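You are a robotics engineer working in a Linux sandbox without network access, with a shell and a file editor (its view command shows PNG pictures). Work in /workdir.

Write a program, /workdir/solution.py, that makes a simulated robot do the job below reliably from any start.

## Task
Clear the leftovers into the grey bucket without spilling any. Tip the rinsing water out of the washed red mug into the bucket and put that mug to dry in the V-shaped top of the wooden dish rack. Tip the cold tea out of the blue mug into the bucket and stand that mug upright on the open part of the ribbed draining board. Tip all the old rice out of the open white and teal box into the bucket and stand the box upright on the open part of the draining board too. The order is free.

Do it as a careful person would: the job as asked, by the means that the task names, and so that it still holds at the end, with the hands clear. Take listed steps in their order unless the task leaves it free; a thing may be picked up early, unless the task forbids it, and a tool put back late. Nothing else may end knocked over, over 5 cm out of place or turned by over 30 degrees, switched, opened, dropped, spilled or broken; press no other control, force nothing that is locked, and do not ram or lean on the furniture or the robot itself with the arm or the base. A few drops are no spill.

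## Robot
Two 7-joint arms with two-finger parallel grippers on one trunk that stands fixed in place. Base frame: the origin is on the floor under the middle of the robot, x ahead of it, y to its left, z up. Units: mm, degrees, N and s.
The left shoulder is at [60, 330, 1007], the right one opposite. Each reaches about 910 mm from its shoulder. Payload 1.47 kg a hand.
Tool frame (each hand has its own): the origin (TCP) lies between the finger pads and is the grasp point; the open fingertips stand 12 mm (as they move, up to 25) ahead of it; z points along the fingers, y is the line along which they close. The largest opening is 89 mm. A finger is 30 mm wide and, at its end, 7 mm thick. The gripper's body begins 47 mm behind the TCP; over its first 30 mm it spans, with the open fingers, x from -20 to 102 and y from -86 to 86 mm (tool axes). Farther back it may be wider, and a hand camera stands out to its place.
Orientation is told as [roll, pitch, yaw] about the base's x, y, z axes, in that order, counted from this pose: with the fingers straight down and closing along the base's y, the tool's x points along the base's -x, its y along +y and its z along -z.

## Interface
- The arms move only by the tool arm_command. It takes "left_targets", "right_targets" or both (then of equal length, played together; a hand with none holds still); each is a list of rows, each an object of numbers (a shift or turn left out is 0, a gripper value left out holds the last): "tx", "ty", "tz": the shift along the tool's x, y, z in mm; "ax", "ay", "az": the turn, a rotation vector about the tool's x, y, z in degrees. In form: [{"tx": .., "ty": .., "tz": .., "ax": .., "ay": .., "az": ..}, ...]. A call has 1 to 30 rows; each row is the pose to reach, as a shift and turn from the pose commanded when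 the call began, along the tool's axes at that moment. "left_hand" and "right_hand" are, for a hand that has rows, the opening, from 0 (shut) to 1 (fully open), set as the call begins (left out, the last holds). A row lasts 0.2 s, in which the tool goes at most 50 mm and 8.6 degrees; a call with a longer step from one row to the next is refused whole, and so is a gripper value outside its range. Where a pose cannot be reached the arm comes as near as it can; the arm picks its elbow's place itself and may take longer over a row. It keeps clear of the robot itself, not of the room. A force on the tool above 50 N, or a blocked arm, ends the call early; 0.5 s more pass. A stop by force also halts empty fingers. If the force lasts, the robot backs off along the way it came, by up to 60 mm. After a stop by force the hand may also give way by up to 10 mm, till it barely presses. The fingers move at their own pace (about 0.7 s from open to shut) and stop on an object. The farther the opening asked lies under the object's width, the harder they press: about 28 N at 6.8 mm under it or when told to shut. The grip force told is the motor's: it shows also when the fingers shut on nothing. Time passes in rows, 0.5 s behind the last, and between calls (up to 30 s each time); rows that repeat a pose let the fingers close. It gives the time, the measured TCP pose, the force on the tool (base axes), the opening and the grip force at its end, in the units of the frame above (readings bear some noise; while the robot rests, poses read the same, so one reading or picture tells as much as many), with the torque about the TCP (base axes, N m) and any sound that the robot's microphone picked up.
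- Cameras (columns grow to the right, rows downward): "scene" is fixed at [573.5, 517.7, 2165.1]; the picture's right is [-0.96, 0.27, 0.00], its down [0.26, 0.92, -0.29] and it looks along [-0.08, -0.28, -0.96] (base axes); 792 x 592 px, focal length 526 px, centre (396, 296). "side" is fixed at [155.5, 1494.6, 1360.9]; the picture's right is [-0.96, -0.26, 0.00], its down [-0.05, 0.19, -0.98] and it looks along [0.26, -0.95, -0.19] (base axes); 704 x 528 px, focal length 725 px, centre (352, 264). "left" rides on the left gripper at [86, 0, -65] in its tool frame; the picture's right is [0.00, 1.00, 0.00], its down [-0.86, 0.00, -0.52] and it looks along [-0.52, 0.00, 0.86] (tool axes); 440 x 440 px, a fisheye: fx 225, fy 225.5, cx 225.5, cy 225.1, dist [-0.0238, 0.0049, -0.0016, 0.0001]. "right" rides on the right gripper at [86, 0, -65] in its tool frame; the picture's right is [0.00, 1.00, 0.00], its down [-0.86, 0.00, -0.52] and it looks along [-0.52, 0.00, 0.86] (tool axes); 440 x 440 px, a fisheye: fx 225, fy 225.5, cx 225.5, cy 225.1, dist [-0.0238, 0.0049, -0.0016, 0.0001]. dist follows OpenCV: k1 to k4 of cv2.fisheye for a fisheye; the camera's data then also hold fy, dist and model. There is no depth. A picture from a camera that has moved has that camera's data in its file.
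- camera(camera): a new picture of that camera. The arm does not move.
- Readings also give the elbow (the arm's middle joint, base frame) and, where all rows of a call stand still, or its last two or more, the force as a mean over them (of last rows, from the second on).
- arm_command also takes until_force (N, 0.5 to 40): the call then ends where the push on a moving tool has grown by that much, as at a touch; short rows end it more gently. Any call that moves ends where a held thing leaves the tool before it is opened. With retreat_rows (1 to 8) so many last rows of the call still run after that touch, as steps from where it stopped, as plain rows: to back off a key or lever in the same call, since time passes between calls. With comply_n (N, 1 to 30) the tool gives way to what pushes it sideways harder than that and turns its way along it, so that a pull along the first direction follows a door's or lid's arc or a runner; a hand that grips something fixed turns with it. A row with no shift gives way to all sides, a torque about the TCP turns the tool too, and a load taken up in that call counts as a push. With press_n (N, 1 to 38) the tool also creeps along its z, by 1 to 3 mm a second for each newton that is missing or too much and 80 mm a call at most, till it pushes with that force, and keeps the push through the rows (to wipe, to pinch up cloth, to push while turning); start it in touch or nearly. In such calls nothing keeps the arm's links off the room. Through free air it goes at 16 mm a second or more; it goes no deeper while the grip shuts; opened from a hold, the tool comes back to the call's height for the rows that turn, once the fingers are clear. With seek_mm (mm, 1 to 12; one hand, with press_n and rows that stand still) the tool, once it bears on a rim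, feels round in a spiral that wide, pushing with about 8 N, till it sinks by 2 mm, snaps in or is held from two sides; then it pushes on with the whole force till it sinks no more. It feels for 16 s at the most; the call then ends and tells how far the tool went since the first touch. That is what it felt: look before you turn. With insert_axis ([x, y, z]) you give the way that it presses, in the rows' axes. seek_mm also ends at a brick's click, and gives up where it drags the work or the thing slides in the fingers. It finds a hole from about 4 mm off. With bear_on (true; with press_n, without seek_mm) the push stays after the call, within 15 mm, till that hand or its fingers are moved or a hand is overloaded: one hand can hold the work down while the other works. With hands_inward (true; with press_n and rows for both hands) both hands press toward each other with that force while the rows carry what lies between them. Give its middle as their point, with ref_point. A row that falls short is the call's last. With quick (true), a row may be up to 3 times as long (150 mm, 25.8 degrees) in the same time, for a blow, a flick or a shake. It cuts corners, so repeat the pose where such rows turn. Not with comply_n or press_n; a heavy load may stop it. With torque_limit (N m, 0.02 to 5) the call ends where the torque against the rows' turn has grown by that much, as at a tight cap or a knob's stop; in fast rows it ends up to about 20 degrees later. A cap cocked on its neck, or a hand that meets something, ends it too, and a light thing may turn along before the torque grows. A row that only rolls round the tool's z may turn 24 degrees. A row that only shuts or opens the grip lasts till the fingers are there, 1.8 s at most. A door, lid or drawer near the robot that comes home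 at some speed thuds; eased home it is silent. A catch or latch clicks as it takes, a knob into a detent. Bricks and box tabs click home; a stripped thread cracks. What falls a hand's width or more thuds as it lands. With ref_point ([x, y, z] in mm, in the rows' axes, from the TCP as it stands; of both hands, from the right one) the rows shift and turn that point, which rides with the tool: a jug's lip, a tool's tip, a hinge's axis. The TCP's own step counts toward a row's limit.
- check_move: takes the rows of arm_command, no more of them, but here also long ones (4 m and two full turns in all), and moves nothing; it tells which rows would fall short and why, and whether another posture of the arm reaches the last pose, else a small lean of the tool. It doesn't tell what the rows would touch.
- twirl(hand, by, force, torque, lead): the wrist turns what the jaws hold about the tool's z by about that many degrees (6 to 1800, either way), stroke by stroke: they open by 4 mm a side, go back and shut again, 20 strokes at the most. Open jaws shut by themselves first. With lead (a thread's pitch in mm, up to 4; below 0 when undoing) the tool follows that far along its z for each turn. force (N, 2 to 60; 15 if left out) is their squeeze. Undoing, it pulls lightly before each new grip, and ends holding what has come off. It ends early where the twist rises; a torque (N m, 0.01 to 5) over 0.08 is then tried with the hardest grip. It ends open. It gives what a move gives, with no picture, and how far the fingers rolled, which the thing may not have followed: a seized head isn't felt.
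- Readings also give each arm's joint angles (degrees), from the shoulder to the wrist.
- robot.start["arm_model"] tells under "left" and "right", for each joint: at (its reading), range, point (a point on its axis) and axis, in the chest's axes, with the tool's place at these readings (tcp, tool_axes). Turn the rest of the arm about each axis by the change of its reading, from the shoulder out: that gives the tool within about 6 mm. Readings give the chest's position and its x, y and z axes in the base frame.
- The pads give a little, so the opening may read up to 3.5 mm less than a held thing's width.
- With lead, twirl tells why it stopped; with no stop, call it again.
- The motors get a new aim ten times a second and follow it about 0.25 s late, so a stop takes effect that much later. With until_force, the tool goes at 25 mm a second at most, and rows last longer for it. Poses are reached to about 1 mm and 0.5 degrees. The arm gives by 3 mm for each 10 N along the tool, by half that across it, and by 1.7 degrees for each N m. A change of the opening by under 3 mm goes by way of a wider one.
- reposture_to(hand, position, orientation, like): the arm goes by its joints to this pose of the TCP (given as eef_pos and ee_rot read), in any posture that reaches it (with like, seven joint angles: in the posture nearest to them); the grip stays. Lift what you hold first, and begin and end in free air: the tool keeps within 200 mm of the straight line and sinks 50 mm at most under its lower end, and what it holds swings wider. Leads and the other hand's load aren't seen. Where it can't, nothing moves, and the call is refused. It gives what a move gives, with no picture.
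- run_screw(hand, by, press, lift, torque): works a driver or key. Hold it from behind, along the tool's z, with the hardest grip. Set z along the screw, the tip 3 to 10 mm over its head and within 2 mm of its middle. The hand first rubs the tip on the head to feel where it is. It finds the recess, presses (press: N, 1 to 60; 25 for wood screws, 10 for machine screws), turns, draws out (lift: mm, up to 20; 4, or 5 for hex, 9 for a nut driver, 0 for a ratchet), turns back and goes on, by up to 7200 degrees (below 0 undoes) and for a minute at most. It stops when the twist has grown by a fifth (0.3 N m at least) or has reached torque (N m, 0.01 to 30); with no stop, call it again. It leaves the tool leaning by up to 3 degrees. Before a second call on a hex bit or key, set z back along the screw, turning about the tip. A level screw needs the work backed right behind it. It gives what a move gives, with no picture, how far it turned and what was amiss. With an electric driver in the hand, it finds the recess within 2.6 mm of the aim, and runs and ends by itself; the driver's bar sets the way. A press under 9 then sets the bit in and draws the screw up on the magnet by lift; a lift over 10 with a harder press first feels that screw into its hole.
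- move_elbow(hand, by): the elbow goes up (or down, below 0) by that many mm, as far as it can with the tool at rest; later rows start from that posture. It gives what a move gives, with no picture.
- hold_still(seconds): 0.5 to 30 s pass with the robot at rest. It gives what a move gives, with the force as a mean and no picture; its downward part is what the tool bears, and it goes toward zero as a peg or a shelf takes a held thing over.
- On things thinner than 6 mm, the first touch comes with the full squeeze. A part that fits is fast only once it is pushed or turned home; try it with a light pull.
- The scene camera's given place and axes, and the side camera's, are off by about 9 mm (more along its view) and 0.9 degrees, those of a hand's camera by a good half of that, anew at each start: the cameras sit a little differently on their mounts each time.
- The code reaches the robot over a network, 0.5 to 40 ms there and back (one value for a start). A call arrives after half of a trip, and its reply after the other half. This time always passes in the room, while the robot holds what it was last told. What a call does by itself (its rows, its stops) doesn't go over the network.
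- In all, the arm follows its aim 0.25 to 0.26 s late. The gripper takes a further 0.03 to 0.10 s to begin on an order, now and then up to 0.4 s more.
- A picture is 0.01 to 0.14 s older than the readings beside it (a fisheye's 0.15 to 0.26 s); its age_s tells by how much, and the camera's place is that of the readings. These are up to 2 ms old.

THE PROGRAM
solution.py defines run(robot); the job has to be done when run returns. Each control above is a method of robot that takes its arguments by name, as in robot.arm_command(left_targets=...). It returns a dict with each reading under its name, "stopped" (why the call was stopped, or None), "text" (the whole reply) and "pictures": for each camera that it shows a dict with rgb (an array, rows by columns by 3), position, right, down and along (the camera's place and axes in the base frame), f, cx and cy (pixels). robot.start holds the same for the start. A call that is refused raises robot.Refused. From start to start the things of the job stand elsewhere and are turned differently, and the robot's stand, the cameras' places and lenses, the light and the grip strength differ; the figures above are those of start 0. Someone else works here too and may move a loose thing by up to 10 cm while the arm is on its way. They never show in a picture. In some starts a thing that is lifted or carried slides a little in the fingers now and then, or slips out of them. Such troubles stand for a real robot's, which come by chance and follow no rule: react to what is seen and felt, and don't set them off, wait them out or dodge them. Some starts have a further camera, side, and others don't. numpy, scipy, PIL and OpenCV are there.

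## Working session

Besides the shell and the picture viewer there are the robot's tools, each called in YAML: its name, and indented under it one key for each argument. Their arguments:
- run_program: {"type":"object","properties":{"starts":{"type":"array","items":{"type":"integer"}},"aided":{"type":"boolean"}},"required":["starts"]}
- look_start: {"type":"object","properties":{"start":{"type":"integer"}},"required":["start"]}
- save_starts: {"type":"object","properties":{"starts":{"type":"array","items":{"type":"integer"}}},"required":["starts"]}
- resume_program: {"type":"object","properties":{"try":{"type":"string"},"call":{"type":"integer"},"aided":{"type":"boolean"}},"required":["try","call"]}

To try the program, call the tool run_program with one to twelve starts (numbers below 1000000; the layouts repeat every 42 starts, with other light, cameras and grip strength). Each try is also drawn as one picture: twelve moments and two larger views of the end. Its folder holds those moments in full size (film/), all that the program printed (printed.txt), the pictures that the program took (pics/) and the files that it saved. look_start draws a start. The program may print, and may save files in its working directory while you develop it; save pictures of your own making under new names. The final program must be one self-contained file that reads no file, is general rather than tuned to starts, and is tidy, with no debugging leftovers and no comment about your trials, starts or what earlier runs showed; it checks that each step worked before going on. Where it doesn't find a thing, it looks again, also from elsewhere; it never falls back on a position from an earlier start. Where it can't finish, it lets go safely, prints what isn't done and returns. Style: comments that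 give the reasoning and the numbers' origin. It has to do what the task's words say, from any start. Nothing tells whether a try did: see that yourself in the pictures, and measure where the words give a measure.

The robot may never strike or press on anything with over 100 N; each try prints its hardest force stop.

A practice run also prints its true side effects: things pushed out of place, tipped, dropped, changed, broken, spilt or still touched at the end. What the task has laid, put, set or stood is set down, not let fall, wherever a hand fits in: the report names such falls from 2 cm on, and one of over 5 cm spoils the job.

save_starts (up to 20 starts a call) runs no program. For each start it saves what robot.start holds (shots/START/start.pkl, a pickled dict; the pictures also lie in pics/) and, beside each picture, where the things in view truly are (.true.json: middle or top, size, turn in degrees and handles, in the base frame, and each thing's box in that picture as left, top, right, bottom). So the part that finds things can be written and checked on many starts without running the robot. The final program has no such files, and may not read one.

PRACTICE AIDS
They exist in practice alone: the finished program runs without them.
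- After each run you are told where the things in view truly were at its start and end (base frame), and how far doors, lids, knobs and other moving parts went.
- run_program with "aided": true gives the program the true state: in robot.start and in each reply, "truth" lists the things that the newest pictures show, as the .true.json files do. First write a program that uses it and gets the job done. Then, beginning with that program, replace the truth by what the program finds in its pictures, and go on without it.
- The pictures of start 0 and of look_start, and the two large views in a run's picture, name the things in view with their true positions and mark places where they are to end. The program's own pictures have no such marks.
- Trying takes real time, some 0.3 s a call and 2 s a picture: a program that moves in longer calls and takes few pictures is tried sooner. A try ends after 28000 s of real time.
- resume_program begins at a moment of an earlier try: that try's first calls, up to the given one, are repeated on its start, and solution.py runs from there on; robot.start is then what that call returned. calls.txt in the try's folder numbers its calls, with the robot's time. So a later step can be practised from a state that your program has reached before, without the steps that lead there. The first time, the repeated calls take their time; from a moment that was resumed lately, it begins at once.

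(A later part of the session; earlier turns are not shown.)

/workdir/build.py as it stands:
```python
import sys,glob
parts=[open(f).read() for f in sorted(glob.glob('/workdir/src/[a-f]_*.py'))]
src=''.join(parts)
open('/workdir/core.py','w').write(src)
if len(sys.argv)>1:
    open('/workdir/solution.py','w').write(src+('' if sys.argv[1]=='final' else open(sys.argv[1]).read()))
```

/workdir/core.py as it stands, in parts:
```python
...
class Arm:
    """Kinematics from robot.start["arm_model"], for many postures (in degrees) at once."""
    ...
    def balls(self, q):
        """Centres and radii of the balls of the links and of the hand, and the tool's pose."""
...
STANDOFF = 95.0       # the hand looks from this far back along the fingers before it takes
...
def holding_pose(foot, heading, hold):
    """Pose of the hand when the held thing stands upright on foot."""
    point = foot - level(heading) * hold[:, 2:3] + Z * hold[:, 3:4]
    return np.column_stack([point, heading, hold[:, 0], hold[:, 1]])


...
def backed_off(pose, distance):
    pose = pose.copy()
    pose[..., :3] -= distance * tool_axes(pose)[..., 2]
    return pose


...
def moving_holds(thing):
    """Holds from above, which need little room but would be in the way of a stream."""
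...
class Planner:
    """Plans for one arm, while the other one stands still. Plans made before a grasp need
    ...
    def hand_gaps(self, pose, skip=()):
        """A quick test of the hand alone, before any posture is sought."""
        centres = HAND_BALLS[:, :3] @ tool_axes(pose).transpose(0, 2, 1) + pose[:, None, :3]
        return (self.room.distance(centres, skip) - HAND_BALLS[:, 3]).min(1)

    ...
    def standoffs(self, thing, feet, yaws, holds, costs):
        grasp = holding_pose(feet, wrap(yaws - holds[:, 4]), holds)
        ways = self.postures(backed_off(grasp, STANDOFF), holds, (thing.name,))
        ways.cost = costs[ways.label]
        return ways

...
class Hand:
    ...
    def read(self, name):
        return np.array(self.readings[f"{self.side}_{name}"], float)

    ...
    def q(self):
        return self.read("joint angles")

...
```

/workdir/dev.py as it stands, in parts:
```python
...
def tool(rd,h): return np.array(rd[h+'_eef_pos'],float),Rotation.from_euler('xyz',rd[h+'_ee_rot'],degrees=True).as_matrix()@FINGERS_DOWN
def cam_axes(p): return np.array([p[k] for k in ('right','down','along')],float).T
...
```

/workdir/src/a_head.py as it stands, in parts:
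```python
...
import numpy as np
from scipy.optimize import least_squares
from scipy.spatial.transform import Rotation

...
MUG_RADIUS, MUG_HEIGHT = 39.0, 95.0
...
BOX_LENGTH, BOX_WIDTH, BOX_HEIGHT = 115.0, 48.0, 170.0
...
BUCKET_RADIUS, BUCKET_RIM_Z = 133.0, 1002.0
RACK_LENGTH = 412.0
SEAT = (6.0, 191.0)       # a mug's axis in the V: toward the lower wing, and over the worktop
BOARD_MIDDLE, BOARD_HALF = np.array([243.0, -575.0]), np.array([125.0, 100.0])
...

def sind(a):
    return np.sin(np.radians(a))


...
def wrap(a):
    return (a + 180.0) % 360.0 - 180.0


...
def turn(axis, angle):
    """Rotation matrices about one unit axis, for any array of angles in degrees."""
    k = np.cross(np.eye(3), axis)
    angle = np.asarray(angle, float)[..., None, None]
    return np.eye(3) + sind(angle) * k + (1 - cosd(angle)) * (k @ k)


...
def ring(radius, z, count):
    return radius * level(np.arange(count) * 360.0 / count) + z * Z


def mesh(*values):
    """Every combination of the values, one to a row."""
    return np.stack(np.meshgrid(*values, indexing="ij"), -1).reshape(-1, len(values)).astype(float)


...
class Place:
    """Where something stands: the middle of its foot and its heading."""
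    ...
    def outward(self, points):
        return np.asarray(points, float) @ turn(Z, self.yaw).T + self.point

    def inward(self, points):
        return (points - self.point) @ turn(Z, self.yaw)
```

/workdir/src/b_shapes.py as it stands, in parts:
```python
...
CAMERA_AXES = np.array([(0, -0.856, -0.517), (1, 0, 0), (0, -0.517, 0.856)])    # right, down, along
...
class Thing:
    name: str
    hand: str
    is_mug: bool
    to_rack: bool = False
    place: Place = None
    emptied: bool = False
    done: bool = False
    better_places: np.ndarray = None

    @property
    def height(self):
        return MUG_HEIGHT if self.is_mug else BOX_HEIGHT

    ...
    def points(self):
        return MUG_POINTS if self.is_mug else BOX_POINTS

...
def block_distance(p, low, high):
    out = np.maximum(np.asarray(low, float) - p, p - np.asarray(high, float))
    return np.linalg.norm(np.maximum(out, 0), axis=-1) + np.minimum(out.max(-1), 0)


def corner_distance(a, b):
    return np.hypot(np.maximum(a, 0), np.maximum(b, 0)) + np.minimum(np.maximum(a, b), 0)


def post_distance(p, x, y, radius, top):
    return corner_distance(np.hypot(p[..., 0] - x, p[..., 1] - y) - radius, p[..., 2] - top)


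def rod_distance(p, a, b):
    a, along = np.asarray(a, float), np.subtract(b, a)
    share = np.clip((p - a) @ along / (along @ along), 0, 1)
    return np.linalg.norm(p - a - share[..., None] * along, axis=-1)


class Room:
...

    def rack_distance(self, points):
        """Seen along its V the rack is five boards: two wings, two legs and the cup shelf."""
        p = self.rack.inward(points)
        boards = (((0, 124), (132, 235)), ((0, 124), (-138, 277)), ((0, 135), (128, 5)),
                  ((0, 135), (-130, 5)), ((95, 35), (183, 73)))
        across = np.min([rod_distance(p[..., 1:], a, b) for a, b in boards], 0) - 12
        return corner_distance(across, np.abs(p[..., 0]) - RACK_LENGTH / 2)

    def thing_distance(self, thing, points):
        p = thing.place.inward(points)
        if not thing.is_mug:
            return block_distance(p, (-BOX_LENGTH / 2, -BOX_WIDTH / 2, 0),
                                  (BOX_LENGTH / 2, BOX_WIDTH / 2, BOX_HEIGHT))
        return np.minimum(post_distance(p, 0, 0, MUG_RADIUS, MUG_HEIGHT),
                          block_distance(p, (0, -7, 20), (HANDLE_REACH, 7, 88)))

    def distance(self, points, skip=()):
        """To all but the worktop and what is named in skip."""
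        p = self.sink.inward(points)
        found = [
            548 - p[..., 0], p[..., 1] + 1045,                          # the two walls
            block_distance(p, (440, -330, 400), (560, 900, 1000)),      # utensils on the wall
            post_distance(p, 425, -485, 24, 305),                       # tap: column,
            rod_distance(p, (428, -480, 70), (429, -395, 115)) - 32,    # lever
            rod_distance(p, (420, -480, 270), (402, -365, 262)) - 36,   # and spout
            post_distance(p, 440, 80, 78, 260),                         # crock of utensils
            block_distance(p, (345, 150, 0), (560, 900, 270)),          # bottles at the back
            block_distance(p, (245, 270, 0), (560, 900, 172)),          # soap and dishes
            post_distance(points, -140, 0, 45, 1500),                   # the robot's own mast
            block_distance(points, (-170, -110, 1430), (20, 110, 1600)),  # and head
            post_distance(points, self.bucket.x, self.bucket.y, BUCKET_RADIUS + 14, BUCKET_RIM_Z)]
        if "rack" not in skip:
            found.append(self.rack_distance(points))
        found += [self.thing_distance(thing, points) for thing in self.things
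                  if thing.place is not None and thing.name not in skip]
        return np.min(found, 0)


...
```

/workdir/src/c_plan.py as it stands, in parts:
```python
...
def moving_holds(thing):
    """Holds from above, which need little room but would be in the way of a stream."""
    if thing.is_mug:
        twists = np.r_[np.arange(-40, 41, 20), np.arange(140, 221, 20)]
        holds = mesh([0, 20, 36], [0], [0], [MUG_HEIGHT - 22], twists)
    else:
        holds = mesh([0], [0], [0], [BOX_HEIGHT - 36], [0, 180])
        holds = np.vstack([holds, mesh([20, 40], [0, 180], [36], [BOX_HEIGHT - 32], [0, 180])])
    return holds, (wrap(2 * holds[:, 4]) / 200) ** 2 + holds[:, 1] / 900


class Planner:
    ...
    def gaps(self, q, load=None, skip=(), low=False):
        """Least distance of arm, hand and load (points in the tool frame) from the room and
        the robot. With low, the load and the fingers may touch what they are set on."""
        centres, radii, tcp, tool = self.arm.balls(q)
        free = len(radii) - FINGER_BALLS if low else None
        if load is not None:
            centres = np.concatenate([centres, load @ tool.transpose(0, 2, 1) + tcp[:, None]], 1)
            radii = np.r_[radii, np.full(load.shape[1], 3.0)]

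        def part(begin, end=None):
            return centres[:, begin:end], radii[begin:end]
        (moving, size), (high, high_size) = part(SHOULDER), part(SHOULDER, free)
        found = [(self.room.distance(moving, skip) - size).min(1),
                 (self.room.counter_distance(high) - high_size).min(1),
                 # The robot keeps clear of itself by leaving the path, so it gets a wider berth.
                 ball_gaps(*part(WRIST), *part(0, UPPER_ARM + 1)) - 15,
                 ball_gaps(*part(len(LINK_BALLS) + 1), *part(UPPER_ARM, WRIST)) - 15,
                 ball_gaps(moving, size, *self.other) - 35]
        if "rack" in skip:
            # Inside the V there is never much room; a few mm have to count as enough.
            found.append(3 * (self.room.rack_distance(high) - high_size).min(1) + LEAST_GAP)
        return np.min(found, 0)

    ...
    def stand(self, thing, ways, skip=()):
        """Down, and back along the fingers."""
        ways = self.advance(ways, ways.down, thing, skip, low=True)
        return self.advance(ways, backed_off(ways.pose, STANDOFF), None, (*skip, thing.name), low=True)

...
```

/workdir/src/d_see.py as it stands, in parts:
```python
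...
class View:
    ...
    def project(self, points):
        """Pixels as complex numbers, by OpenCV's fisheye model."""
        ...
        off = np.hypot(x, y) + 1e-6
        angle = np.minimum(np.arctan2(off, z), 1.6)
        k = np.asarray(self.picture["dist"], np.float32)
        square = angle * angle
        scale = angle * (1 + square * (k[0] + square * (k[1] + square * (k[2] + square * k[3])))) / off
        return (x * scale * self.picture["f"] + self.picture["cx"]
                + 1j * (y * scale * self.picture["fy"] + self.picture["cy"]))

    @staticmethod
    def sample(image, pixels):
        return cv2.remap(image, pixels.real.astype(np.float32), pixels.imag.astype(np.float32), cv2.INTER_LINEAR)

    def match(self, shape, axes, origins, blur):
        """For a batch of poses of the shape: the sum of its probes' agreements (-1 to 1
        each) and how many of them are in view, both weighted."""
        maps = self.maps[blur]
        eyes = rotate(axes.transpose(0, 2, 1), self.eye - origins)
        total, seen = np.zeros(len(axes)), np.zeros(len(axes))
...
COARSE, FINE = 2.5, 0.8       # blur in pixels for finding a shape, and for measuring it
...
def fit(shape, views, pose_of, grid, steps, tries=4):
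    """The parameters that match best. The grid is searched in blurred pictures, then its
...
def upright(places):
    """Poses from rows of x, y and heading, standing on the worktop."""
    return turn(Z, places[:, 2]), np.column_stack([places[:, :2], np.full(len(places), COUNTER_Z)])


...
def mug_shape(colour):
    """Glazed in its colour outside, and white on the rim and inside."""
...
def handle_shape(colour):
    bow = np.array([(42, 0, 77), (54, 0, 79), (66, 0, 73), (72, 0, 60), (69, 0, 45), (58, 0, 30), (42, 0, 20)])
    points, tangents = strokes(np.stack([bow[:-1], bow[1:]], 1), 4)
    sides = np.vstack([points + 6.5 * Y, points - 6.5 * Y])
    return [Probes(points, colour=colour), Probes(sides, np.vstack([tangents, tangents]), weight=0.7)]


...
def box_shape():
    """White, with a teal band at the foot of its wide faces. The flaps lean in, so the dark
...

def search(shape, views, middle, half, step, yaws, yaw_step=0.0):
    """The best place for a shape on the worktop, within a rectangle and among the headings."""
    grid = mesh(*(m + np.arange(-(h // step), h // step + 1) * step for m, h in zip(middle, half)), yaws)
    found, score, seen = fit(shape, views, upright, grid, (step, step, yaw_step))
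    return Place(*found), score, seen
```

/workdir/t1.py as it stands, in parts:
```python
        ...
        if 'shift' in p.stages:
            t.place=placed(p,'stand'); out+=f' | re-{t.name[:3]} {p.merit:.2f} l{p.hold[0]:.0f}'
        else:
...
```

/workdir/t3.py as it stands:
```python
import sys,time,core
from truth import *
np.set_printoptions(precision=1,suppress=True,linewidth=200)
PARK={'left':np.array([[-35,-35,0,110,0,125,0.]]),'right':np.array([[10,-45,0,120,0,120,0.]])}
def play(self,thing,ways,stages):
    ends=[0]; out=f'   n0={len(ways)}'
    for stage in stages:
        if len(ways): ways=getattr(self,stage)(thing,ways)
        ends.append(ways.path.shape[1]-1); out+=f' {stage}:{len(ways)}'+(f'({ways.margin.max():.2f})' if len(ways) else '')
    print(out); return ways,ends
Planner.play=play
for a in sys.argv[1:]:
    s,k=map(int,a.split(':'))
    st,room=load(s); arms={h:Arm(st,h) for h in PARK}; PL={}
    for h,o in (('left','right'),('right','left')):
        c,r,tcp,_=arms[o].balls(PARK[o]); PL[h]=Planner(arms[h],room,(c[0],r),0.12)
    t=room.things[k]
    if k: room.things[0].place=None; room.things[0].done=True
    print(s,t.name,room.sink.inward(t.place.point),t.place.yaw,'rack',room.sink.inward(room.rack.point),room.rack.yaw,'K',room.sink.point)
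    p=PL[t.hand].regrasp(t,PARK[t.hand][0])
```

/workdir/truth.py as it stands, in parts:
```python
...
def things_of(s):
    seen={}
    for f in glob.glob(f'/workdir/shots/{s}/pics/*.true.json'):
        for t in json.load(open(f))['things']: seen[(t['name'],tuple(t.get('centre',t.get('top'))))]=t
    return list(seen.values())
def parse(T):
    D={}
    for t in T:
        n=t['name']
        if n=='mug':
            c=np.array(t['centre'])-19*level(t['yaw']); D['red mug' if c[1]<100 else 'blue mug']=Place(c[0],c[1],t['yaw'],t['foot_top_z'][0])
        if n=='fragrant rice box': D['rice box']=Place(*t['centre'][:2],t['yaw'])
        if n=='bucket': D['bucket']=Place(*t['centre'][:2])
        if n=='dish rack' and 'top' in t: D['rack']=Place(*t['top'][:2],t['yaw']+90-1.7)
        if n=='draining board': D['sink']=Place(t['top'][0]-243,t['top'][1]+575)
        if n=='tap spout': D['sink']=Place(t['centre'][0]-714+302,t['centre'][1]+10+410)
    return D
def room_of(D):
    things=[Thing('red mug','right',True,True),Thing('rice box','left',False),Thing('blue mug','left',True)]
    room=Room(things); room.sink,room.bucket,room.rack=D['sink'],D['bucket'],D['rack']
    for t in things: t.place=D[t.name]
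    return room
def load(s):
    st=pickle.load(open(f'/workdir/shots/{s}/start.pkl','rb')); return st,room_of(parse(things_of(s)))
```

View /workdir/v/a.png

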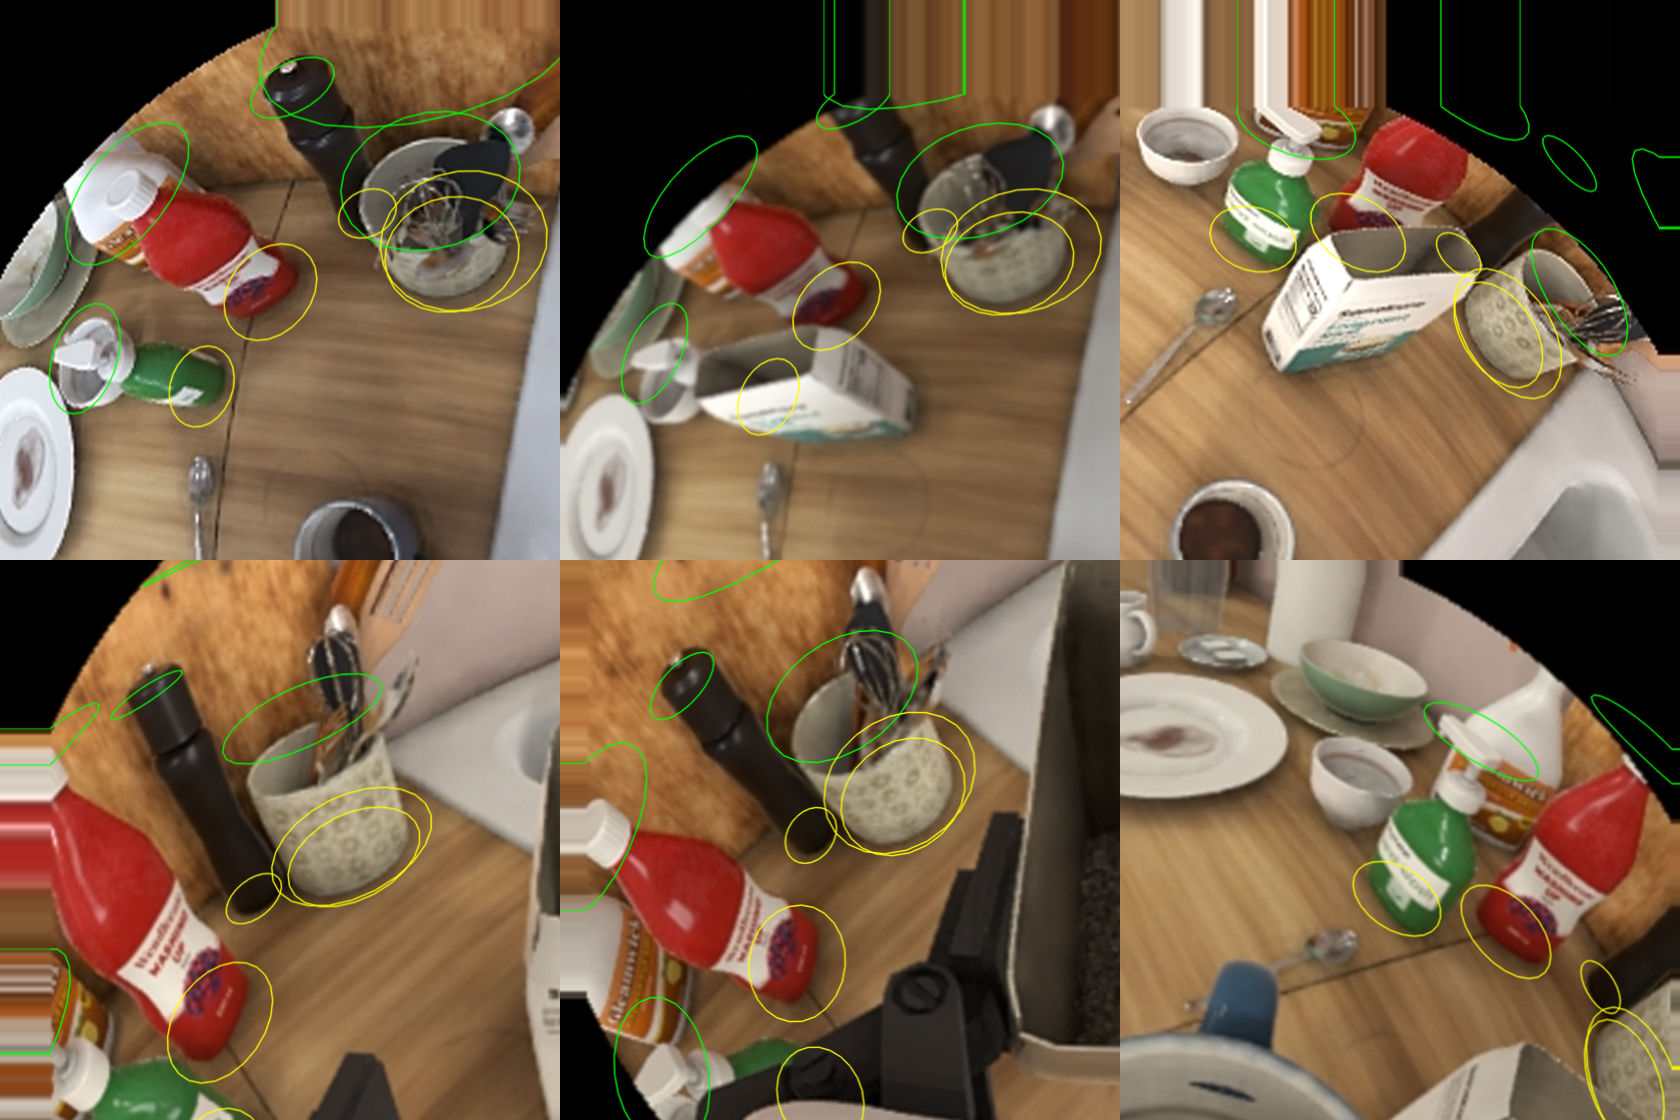

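```bash
cd /workdir && python3 - <<'E'
from truth import *
for s in (0,8,11,17,20):
    r=load(s)[1]
    for t in things_of(s):
        if t['name'] in('table spoon','small whisk','tap spout','tap lever'): print(s,t['name'],r.sink.inward(np.array(t['centre'])),t.get('size'),t.get('yaw'))
s=open('src/b_shapes.py').read()
a=s.index('    def rack_distance'); b=s.index('    def thing_distance')
s=s[:a]+'''    def rack_distance(self, points):
        """Seen along its V the rack is five boards, 24 mm thick: the near wing and its leg, the
        far wing and its leg, and the cup shelf. Their front ends differ a little."""
        p = self.rack.inward(points)
        boards = (((0, 124), (132, 235), -188), ((0, 135), (-130, 5), -188), ((0, 124), (-138, 277), -204),
                  ((0, 135), (128, 5), -204), ((95, 35), (178, 77), -182))
        return np.min([corner_distance(rod_distance(p[..., 1:], a, b) - 12, np.maximum(front - p[..., 0], p[..., 0] - 208))
                       for a, b, front in boards], 0)

'''+s[b:]
a=s.index('            post_distance(p, 440, 80'); b=s.index('            post_distance(points, -140')
s=s[:a]+'''            post_distance(p, 445, 78, 78, 290),                         # crock of utensils
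            post_distance(p, 470, 175, 32, 215),                        # pepper mill
            post_distance(p, 383, 255, 48, 230),                        # washing-up liquid
            post_distance(p, 286, 310, 38, 170),                        # soap
            block_distance(p, (485, 0, 0), (560, 900, 330)),            # chopping board
            block_distance(p, (350, 305, 0), (560, 900, 290)),          # spray bottle and roll
            block_distance(p, (20, 350, 0), (560, 900, 80)),            # dishes
'''+s[b:]
open('src/b_shapes.py','w').write(s)
s=open('src/a_head.py').read()
s=s.replace('RACK_LENGTH = 412.0\n','')
open('src/a_head.py','w').write(s)
s=open('src/c_plan.py').read()
s=s.replace('''    """Holds from above, which need little room but would be in the way of a stream."""
    if thing.is_mug:
        twists = np.r_[np.arange(-40, 41, 20), np.arange(140, 221, 20)]
        holds = mesh([0, 20, 36], [0], [0], [MUG_HEIGHT - 22], twists)
    else:
        holds = mesh([0], [0], [0], [BOX_HEIGHT - 36], [0, 180])
        holds = np.vstack([holds, mesh([20, 40], [0, 180], [36], [BOX_HEIGHT - 32], [0, 180])])
    return holds, (wrap(2 * holds[:, 4]) / 200) ** 2 + holds[:, 1] / 900
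''','''    """Holds from above, which need little room but would be in the way of a stream. A mug
    with no room for a finger on one side is pinched by its wall on another."""
    if thing.is_mug:
        twists = np.r_[np.arange(-40, 41, 20), np.arange(140, 221, 20)]
        holds = np.vstack([mesh([0, 20, 36], [0], [0], [MUG_HEIGHT - 22], twists),
                           mesh([0], [-90, 90], [MUG_RADIUS - 2], [MUG_HEIGHT - 20], np.arange(-120, 121, 30))])
    else:
        holds = np.vstack([mesh([0], [0], [0], [BOX_HEIGHT - 36], [0, 180]),
                           mesh([20, 40], [0, 180], [36], [BOX_HEIGHT - 32], [0, 180])])
    return holds, np.where(pinches(holds), 0.5, (wrap(2 * holds[:, 4]) / 200) ** 2 + holds[:, 1] / 900)


def pinches(hold):
    return np.abs(hold[..., 1]) == 90
''')
s=s.replace('''radii = np.r_[radii, np.full(load.shape[1], 3.0)]''','''radii = np.r_[radii, np.full(load.shape[1], -14.0 if low else 3.0)]''')
s=s.replace('''With low, the load and the fingers may touch what they are set on."""''','''With low, the load and the fingers may touch what they are set on, and the
        load may go straight up or down however near its neighbours stand."""''')
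open('src/c_plan.py','w').write(s)
E
python3 build.py; sed -i 's/^PARK=.*/PARK={"left":np.array([[-35,-55,0,119,0,101,0.]]),"right":np.array([[10,-55,0,119,0,101,0.]])}/' t1.py t3.py; sed -i "s/l{p.hold\[0\]:.0f}'/l{p.hold[0]:.0f} r{p.hold[1]:.0f}'/" t1.py; time bash both.sh t1.py
```

```text
8 tap spout [ 412. -420.  256.] None None
11 tap spout [ 412. -420.  256.] None None
11 tap lever [ 429. -401.  106.] None None
17 tap spout [ 412. -420.  256.] None None
17 small whisk [399.  72. 100.] [39.0, 39.0, 188.0] -69.0
17 table spoon [399.  83.  86.] [40.0, 11.0, 205.0] 129.0
20 tap spout [ 412. -420.  256.] None None
 0 K[352. 460.] | red -0.50 r180 t140 | blu 0.40 r0 t180 [ 64. -16.] | ric 0.24 r0 t180 [-80.  16.] 11s
 1 K[252. 360.] | red -0.12 r0 t170 | blu -0.21 r0 t220 [ 64. -16.] | ric 0.21 r0 t0 [-80.  16.] 8s
 2 K[302. 360.] | re-red -0.49 l0 r0 | red -0.13 r0 t160 | blu 0.04 r0 t30 [64. 16.] | ric -0.13 r0 t180 [-48.  48.] 25s
 3 K[252. 360.] | re-red -0.46 l20 r0 | red -0.06 r0 t180 | blu 0.27 r0 t180 [ 64. -16.] | ric 0.06 r0 t180 [-64.  16.] 27s
 4 K[252. 460.] | re-red -0.78 l0 r0 | red -0.28 r180 t180 | blu 0.37 r0 t15 [ 64. -16.] | ric 0.21 r0 t180 [-64.  16.] 27s
 5 K[352. 460.] | re-red -1.25 l20 r0 | red -0.13 r0 t160 | blu 0.28 r0 t30 [ 64. -16.] | ric 0.23 r0 t180 [-64.  16.] 33s
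 6 K[302. 410.] | re-red -0.67 l0 r0 | red -0.08 r0 t170 | blu 0.31 r0 t15 [64.  0.] | ric 0.23 r0 t0 [-64.  16.] 29s
 7 K[302. 410.] | re-red -0.91 l20 r0 | red -0.06 r0 t180 | blu 0.06 r0 t160 [64. 32.] | ric -0.26 r0 t0 [-80.  32.] 21s
 8 K[302. 410.] | re-red -0.40 l20 r0 | red -0.16 r0 t160 | blu 0.36 r0 t200 [ 64. -16.] | ric 0.07 r0 t180 [-80.   0.] 28s
 9 K[252. 460.] | red -0.19 r0 t210 | ric -0.05 r0 t180 [48.  0.] | blu 0.11 r0 t180 [-80.  48.] 11s
10 K[302. 410.] | re-red -0.83 l0 r0 | red -0.08 r0 t180 | blu 0.39 r0 t180 [ 64. -16.] | ric 0.18 r0 t180 [-80.  16.] 31s
11 K[252. 410.] | re-red -1.45 l0 r-90 | red -0.09 r0 t180 | blu 0.41 r0 t180 [ 64. -16.] | ric 0.18 r0 t0 [-80.   0.] 27s
12 K[302. 410.] | re-red -1.18 l0 r0 | red -0.16 r0 t170 | blu -0.02 r0 t15 [ 64. -16.] | ric -0.64 r180 t0 [-64.  32.] 24s
13 K[302. 410.] | re-red -0.56 l20 r0 | red -0.27 r0 t150 | blu 0.28 r0 t30 [ 64. -16.] | ric 0.29 r0 t180 [-64.  16.] 28s
14 K[302. 410.] | re-red -0.36 l20 r0 | red -0.08 r0 t180 | blu 0.05 r0 t180 [ 64. -16.] | ric 0.26 r0 t0 [-80.  16.] 26s
15 K[252. 460.] | red -0.33 r0 t220 | blu 0.40 r0 t180 [ 64. -16.] | re-ric -0.23 l0 r0 | ric 0.26 r0 t180 [-80.   0.] 25s
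16 K[252. 410.] | red -0.12 r0 t160 | blu 0.27 r0 t-15 [64. 16.] | ric -0.07 r0 t180 [-64.  32.] 12s
17 K[302. 460.] | re-red -0.59 l20 r0 | red -0.07 r0 t180 | blu 0.41 r0 t0 [ 64. -16.] | FAIL rice box 42s
18 K[252. 460.] | re-red -0.55 l0 r0 | red -0.26 r0 t190 | blu 0.17 r0 t160 [ 64. -16.] | ric 0.25 r0 t0 [-64.  16.] 27s
19 K[352. 460.] | red -0.27 r0 t150 | blu 0.37 r0 t-15 [ 64. -16.] | ric 0.25 r0 t0 [-64.  16.] 13s
20 K[252. 410.] | re-red -0.70 l0 r0 | red -0.28 r180 t180 | blu 0.27 r0 t200 [ 64. -16.] | ric 0.06 r0 t180 [-80.  16.] 30s
21 K[302. 460.] | red -0.05 r0 t180 | blu -0.34 r0 t160 [64. 32.] | ric 0.21 r0 t0 [-64.  16.] 8s
22 K[252. 410.] | red -0.33 r180 t160 | blu 0.17 r0 t140 [ 64. -16.] | re-ric -0.11 l20 r0 | ric 0.23 r0 t180 [-64.  16.] 25s
23 K[252. 460.] | re-red -1.15 l0 r0 | red -0.15 r0 t160 | blu 0.39 r0 t180 [ 64. -16.] | ric 0.22 r0 t0 [-80.  16.] 27s
24 K[252. 410.] | red -0.11 r0 t190 | blu 0.40 r0 t180 [ 64. -16.] | ric 0.23 r0 t180 [-80.  16.] 11s
25 K[302. 360.] | red -0.07 r0 t180 | blu 0.09 r0 t220 [64. 16.] | ric -0.27 r0 t180 [-48.   0.] 10s
26 K[352. 410.] | re-red -0.55 l0 r0 | red -0.06 r0 t180 | blu 0.17 r0 t200 [64. 16.] | ric -0.10 r0 t0 [-80.  32.] 31s
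27 K[302. 460.] | re-red -0.52 l0 r0 | red -0.08 r0 t180 | blu 0.37 r0 t15 [ 64. -16.] | ric 0.16 r0 t0 [-64.  16.] 32s
28 K[252. 460.] | re-red -0.57 l20 r0 | red -0.09 r0 t180 | ric -0.36 r0 t180 [48. 16.] | blu 0.30 r0 t180 [-64.  32.] 27s
29 K[302. 411.] | re-red -0.56 l0 r0 | red -0.06 r0 t180 | blu -0.23 r0 t180 [64.  0.] | ric -0.08 r0 t0 [-80.  32.] 28s
30 K[302. 460.] | re-red -0.61 l0 r0 | red -0.22 r0 t200 | blu -0.01 r0 t180 [ 64. -16.] | ric 0.11 r0 t0 [-64.   0.] 22s
31 K[352. 460.] | red -0.51 r180 t140 | blu 0.41 r0 t180 [ 64. -16.] | ric 0.26 r0 t0 [-64.  16.] 6s
real	6m21.173s
user	11m35.885s
sys	0m25.344s
```

```bash
cd /workdir && python3 t3.py 17:1; cat > t4.py <<'E'
from truth import *
np.set_printoptions(precision=1,suppress=True,linewidth=200)
PARK={"left":np.array([[-35,-55,0,119,0,101,0.]]),"right":np.array([[10,-55,0,119,0,101,0.]])}
st,room=load(17); arm=Arm(st,'left'); c,r,_,_=Arm(st,'right').balls(PARK['right']); P=Planner(arm,room,(c[0],r),0.12)
t=room.things[1]; room.things[2].place=None
H,c=moving_holds(t); g=holding_pose(t.place.point,wrap(t.place.yaw-H[:,4]),H)
print(np.c_[H,g[:,3],P.hand_gaps(g,(t.name,)),P.hand_gaps(backed_off(g,STANDOFF),(t.name,))])
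w=P.standoffs(t,t.place.point,t.place.yaw,H,c); print(np.c_[w.label,w.margin,w.q])
E
python3 t4.py
```

```text
17 rice box [269. 195.   0.] -82.0 rack [ 319. -871.    0.] -1.7 K [302. 460. 904.]
   n0=1963 take:609(1.00) lift:400(1.00) to_bucket:400(0.92) tip:200(0.68) right:200(0.62) to_board:278(0.62) stand:225(0.62)
   n0=0 take:0 hoist:0 shift:0 stand:0
[[  0.    0.    0.  134.    0.  -82.    2.5  20.7]
 [  0.    0.    0.  134.  180.   98.    2.5  20.7]
 [ 20.    0.   36.  138.    0.  -82.  -12.2   8.4]
 [ 20.    0.   36.  138.  180.   98.   25.    5.2]
 [ 20.  180.   36.  138.    0.  -82.  -13.1   8.4]
 [ 20.  180.   36.  138.  180.   98.   25.    5.2]
 [ 40.    0.   36.  138.    0.  -82.  -10.7  13.3]
 [ 40.    0.   36.  138.  180.   98.   11.8  -8. ]
 [ 40.  180.   36.  138.    0.  -82.  -10.   13.3]
 [ 40.  180.   36.  138.  180.   98.   11.8  -8. ]]
[]
```

```bash
cd /workdir && python3 - <<'E'
import pickle
log=pickle.load(open('runs/008_start19/log.pkl','rb'))
for i in (15,16,17,18,19,20,21,22,23,46,47,48):
    t,k,o=log[i]; print(i,t,o.get('time_s'),[(x['name'],x.get('centre'),x.get('tilt')) for x in o.get('truth',[]) if x['name']=='mug'])
print(log[46][2]['text']); print([k for k in log[46][2]])
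E
cat runs/008_start19/printed.txt | grep -E "^(tilt|w0|w1|w |touch|shut|planned)" | cut -c1-200
```

```text
15 hold_still 30.0 [('mug', [612.0, -79.0, 952.0], 1), ('mug', [367.0, 590.0, 951.0], 0)]
16 camera None [('mug', [612.0, -79.0, 952.0], 1), ('mug', [367.0, 590.0, 951.0], 0)]
17 arm_command 33.4 [('mug', [612.0, -79.0, 952.0], 1), ('mug', [367.0, 590.0, 951.0], 0)]
18 camera None [('mug', [612.0, -79.0, 952.0], 1), ('mug', [367.0, 590.0, 951.0], 0)]
19 arm_command 35.1 [('mug', [612.0, -79.0, 952.0], 1), ('mug', [367.0, 590.0, 951.0], 0)]
20 arm_command 38.2 [('mug', [615.0, -80.0, 1084.0], 1), ('mug', [367.0, 590.0, 951.0], 0)]
21 camera None [('mug', [614.0, -80.0, 1084.0], 1), ('mug', [367.0, 590.0, 951.0], 0)]
22 hold_still 41.7 [('mug', [614.0, -80.0, 1084.0], 1), ('mug', [367.0, 590.0, 951.0], 0)]
23 arm_command 45.4 [('mug', [567.0, 180.0, 1085.0], 1), ('mug', [367.0, 590.0, 951.0], 0)]
46 arm_command 104.0 [('mug', [661.0, -405.0, 1116.0], 89), ('mug', [367.0, 590.0, 951.0], 0)]
47 camera None [('mug', [661.0, -405.0, 1116.0], 89), ('mug', [367.0, 590.0, 951.0], 0)]
48 camera None [('mug', [661.0, -405.0, 1116.0], 89), ('mug', [367.0, 590.0, 951.0], 0)]
time_s: 104.0
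left_eef_pos: [201.7, 428.9, 1183.0]
left_ee_rot: [0.2, -20.0, -145.1]
left_force: [-0.4, -0.4, 0.0]
left_torque: [0.02, 0.0, -0.02]
left_grip_width: 88.6
left_grip_force: 0.2
left_joint angles: [-33.5, -35.0, -0.9, 110.0, -0.1, 125.0, 0.7]
left_elbow: [-46.3, 262.4, 1277.8]
right_eef_pos: [629.9, -405.0, 1102.9]
right_ee_rot: [0.1, 42.1, 178.6]
right_force: [0.3, -0.2, -1.6]
right_torque: [-0.02, 0.07, 0.08]
right_grip_width: 77.2
right_grip_force: 24.1
right_joint angles: [135.8, 10.0, -145.4, 121.6, 22.9, 26.2, -23.4]
right_elbow: [75.2, -303.2, 1303.6]
right joints allow a turn about the tool's z of: [220.0, -160.0]
chest position: [-0.0, -0.2, 1007.1]
chest axes: [[1.0, 0.0, 0.0], [0.0, 1.0, 0.0], [0.0, 0.0, 1.0]]
head pan, tilt: [6.4, 49.1]
stopped in row 21 (right hand): the force on the tool changed by as much as was asked; the commanded pose now lies on the row's line, as far along as the tool got
['stopped', 'text', 'time_s', 'left_eef_pos', 'left_ee_rot', 'left_force', 'left_torque', 'left_grip_width', 'left_grip_force', 'left_joint angles', 'left_elbow', 'right_eef_pos', 'right_ee_rot', 'right_force', 'right_torque', 'right_grip_width', 'right_grip_force', 'right_joint angles', 'right_elbow', "right joints allow a turn about the tool's z of", 'chest position', 'chest axes', 'head pan, tilt', 'stopped in row 21 (right hand)', 'truth', 'pictures']
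w0 0.1
shut 19 t 35.1 [626.8 -79.  979.5] [ 51.3  10.5 -26.9 118.3 -63.1  18.9 -95.4] F [-0.7  0.1  2.5] T [0.0, 0.02, 0.01] w 77.2 23.9
w1 2.6 [0.01, 0.01, 0.0]
tilt 21 w 2.7 [-0.08, -0.02, 0.0] 77.2
tilt 43 w 3.1 [-0.08, 0.0, -0.02] 77.2
tilt 64 w 3.4 [-0.05, 0.04, 0.02] 77.2
tilt 85 w 3.5 [-0.06, 0.02, -0.01] 77.2
tilt 104 w 2.6 [-0.1, 0.05, 0.03] 77.2
tilt 118 w 3.2 [-0.08, 0.1, -0.01] 77.2
touch 46 t 104.0 [ 629.9 -405.  1102.9] [ 135.8   10.  -145.4  121.6   22.9   26.2  -23.4] F [ 0.3 -0.2 -1.6] T [-0.02, 0.07, 0.08] w 77.2 24.1
planned [ 629.6 -405.3 1110.7   -1.7   42.   360. ] stopped in row 21 (right hand): the force on the tool changed by as much as was asked; the commanded pose now lies on the row's line, as far along a
w 2.1
w0 0.3
shut 69 t 145.5 [354.3 570.2 978. ] [ 15.6 -49.9 -36.4 160.8 -83.6  61.4  97.7] F [ 0.2 -0.6 -0.1] T [0.05, -0.05, -0.03] w 79.3 24.2
w1 3.8 [-0.02, 0.03, 0.05]
tilt 19 w 3.4 [0.0, 0.08, 0.02] 79.3
tilt 38 w 3.3 [-0.04, 0.06, -0.03] 78.9
tilt 59 w 3.9 [-0.07, 0.12, 0.01] 78.9
tilt 79 w 3.0 [-0.06, 0.12, 0.01] 78.9
tilt 99 w 2.2 [-0.04, 0.11, -0.01] 78.9
tilt 118 w 2.7 [-0.06, 0.08, 0.0] 78.9
touch 98 t 218.2 [ 641.3 -114.3  982.7] [ 58.6  30.  -24.2  95.7 -33.9  14.7  56.9] F [ 0.   0.1 -1.5] T [-0.04, 0.0, -0.01] w 77.9 20.9
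planned [ 641.1 -114.   978.   -15.    48.     0. ] stopped in row 14 (left hand): the force on the tool changed by as much as was asked; the commanded pose now lies on the row's line, as far along as
w 3.0
w0 0.5
shut 131 t 279.4 [ 504.2  572.5 1044.1] [ -87.5   13.5   37.   109.2   56.8   83.3 -119.7] F [ 0.3 -0.7  0.7] T [-0.01, -0.04, 0.01] w 46.6 24.0
w1 1.5 [0.07, 0.02, -0.01]
tilt 26 w 1.3 [0.07, -0.02, 0.01] 46.6
tilt 53 w 1.7 [0.06, -0.05, -0.04] 46.6
tilt 79 w 1.7 [0.15, -0.08, -0.01] 46.6
tilt 105 w 1.5 [0.19, 0.02, -0.04] 46.6
tilt 130 w 0.9 [0.06, -0.02, 0.03] 46.6
tilt 148 w 0.7 [0.0, 0.04, -0.02] 46.6
touch 160 t 354.9 [ 520.2  -84.9 1055.2] [ -91.1  -27.1  105.3  109.8   97.8   77.9 -111.6] F [ 0.7 -0.9  0.4] T [-0.01, -0.06, -0.06] w 46.6 23.0
planned [ 520.  -85. 1044.  -90.   66.    0.] stopped in row 8 (left hand): the force on the tool changed by as much as was asked; the commanded pose now lies on the row's line, as far along as the to
w 0.1
```

```bash
cd /workdir && python3 - <<'E'
from dev import *
M=[]
for s in range(32):
    st=load(s)[0]
    for h in ('left','right'):
        p=st['pictures'][h]; tcp,ax=tool(st,h); M.append(np.r_[(np.array(p['position'])-tcp)@ax,Rotation.from_matrix(CAMERA_AXES.T@ax.T@cam_axes(p)).as_rotvec(degrees=True),p['f'],p['cx'],p['cy']])
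M=np.array(M); print(M.min(0),M.max(0))
s=open('src/c_plan.py').read()
s=s.replace('''        holds = np.vstack([mesh([0], [0], [0], [BOX_HEIGHT - 36], [0, 180]),
                           mesh([20, 40], [0, 180], [36], [BOX_HEIGHT - 32], [0, 180])])''','''        holds = np.vstack([mesh([0, 10], [0], [-24, 0, 24], [BOX_HEIGHT - 34], [0, 180]),
                           mesh([20, 40], [0, 180], [36], [BOX_HEIGHT - 32], [0, 180])])''')
open('src/c_plan.py','w').write(s)
s=open('src/d_see.py').read()
s=s.replace('''    @staticmethod
    def sample''','''    def without(self, points):
        """The same picture, blind to what lies in the outline of these points."""
        pixels = self.project(points)
        hull = cv2.convexHull(np.column_stack([pixels.real, pixels.imag]).round().astype(np.int32))
        rest = copy.copy(self)
        rest.usable = cv2.erode(cv2.fillConvexPoly(self.usable.copy(), hull, 0), np.ones((3, 3)))
        return rest

    @staticmethod
    def sample''')
a=s.index('def search(')
s=s[:a]+'''def search(shape, views, middle, half, step, yaws=(0,), yaw_step=0):
    """The best place for a shape on the worktop, within a square and among the headings,
    with its agreement. What is mostly out of view does not count as found."""
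    reach = np.arange(-(half // step), half // step + 1) * step
    found, score, seen = fit(shape, views, upright, mesh(middle[0] + reach, middle[1] + reach, yaws),
                             (step, step, yaw_step))
    return Place(*found), score * min(seen / 0.2, 1)


def handle_heading(colour, views, place, yaws):
    """Where the mug's colour sticks out of its body's outline, and how clearly. A handle that
    the body hides says nothing, so what counts is the sum and not the mean."""
    body = place.outward(np.vstack([ring(MUG_RADIUS + 2, z, 24) for z in (0, MUG_HEIGHT)]))
    axes, origins = upright(mesh([place.x], [place.y], yaws))
    scores = sum(view.without(body).match(handle_shape(colour), axes, origins, FINE)[0] for view in views)
    return wrap(yaws[scores.argmax()]), scores.max()


def find_thing(thing, views, middle, half):
    """Where the thing stands upright, or None."""
    if not thing.is_mug:
        place, score = search(box_shape(), views, middle, half, 10, np.arange(0, 180, 12), 12)
        NOTE("find", thing.name, place, score)
        return place if score > 0.25 else None
    place, score = search(mug_shape(thing.colour), views, middle, half, 7)
    place.yaw, handle = handle_heading(thing.colour, views, place, np.arange(-180, 180, 1.5))
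    NOTE("find", thing.name, place, score, handle)
    if handle < 0.1:
        place.yaw = None
    return place if score > 0.25 else None


def lies_in_rack(thing, views, rack):
    """Whether the mug is seen lying along the V, down in its seat."""
    def lying(seats):
        axes = turn(Z, rack.yaw + seats[:, 3]) @ turn(Y, -90.0)
        return axes, rack.outward(seats[:, :3]) - axes[..., 2] * MUG_HEIGHT / 2
    grid = mesh(np.arange(-170, 171, 8), SEAT[0] + np.arange(-8, 9, 8), SEAT[1] + np.arange(-8, 9, 8), [0])
    seat, score, _ = fit(mug_shape(thing.colour), views, lying, grid, (8, 8, 8, 8))
    NOTE("lying", seat, score)
    return score > 0.25 and np.hypot(*(seat[1:3] - SEAT)) < 20
'''
open('src/d_see.py','w').write(s)
s=open('src/b_shapes.py').read()
s=s.replace('''    hand: str
    is_mug: bool
''','''    hand: str
    colour: str
    is_mug: bool
''')
open('src/b_shapes.py','w').write(s)
s=open('src/a_head.py').read()
s=s.replace('from scipy.optimize import least_squares\n','')
s=s.replace('''

def sind''','''
NOTE = lambda *a: None


def sind''',1)
open('src/a_head.py','w').write(s)
s=open('truth.py').read()
s=s.replace("Thing('red mug','right',True,True),Thing('rice box','left',False),Thing('blue mug','left',True)","Thing('red mug','right','red',True,True),Thing('rice box','left','teal',False),Thing('blue mug','left','blue',True)")
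open('truth.py','w').write(s)
E
python3 build.py; python3 t3.py 17:1
cat > t4.py <<'E'
from truth import *
np.set_printoptions(precision=0,suppress=True,linewidth=200)
SURVEY=(("left",-45,-41,110,77),("right",38,-28,102,80),("right",22,-13,89,86),("right",8,-49,125,56),("right",10,-55,119,101),("left",25,-41,110,84),("left",-10,-28,102,74),("left",-35,-55,119,101))
G=[]
for s in range(32):
    st,room=load(s); arms={h:Arm(st,h) for h in ('left','right')}; q={h:np.array(st[h+'_joint angles']) for h in arms}; g=[]
    for h,a,b,c,d in SURVEY:
        o='left' if h=='right' else 'right'; cc,r,_,_=arms[o].balls(q[o][None]); P=Planner(arms[h],room,(cc[0],r),0)
        goal=np.array([a,b,0,c,0,d,0.]); g.append(P.gaps(np.linspace(q[h],goal,25)).min()); q[h]=goal
    G.append(g)
print(np.min(G,0))
E
python3 t4.py
```

```text
[ 84.8  -1.4 -65.6  -0.1  -0.1  -0.1 225.  225.5 225.1] [ 87.6   1.4 -62.8   0.1   0.1   0.1 225.  225.5 225.1]
17 rice box [269. 195.   0.] -82.0 rack [ 319. -871.    0.] -1.7 K [302. 460. 904.]
   n0=1963 take:609(1.00) lift:400(1.00) to_bucket:400(0.92) tip:200(0.68) right:200(0.62) to_board:278(0.62) stand:225(0.62)
   n0=30 take:16(0.74) hoist:16(0.74) shift:93(0.67) stand:90(0.67)
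[ 23.  15.  81.  91.  76.  67. 103.  75.]
```

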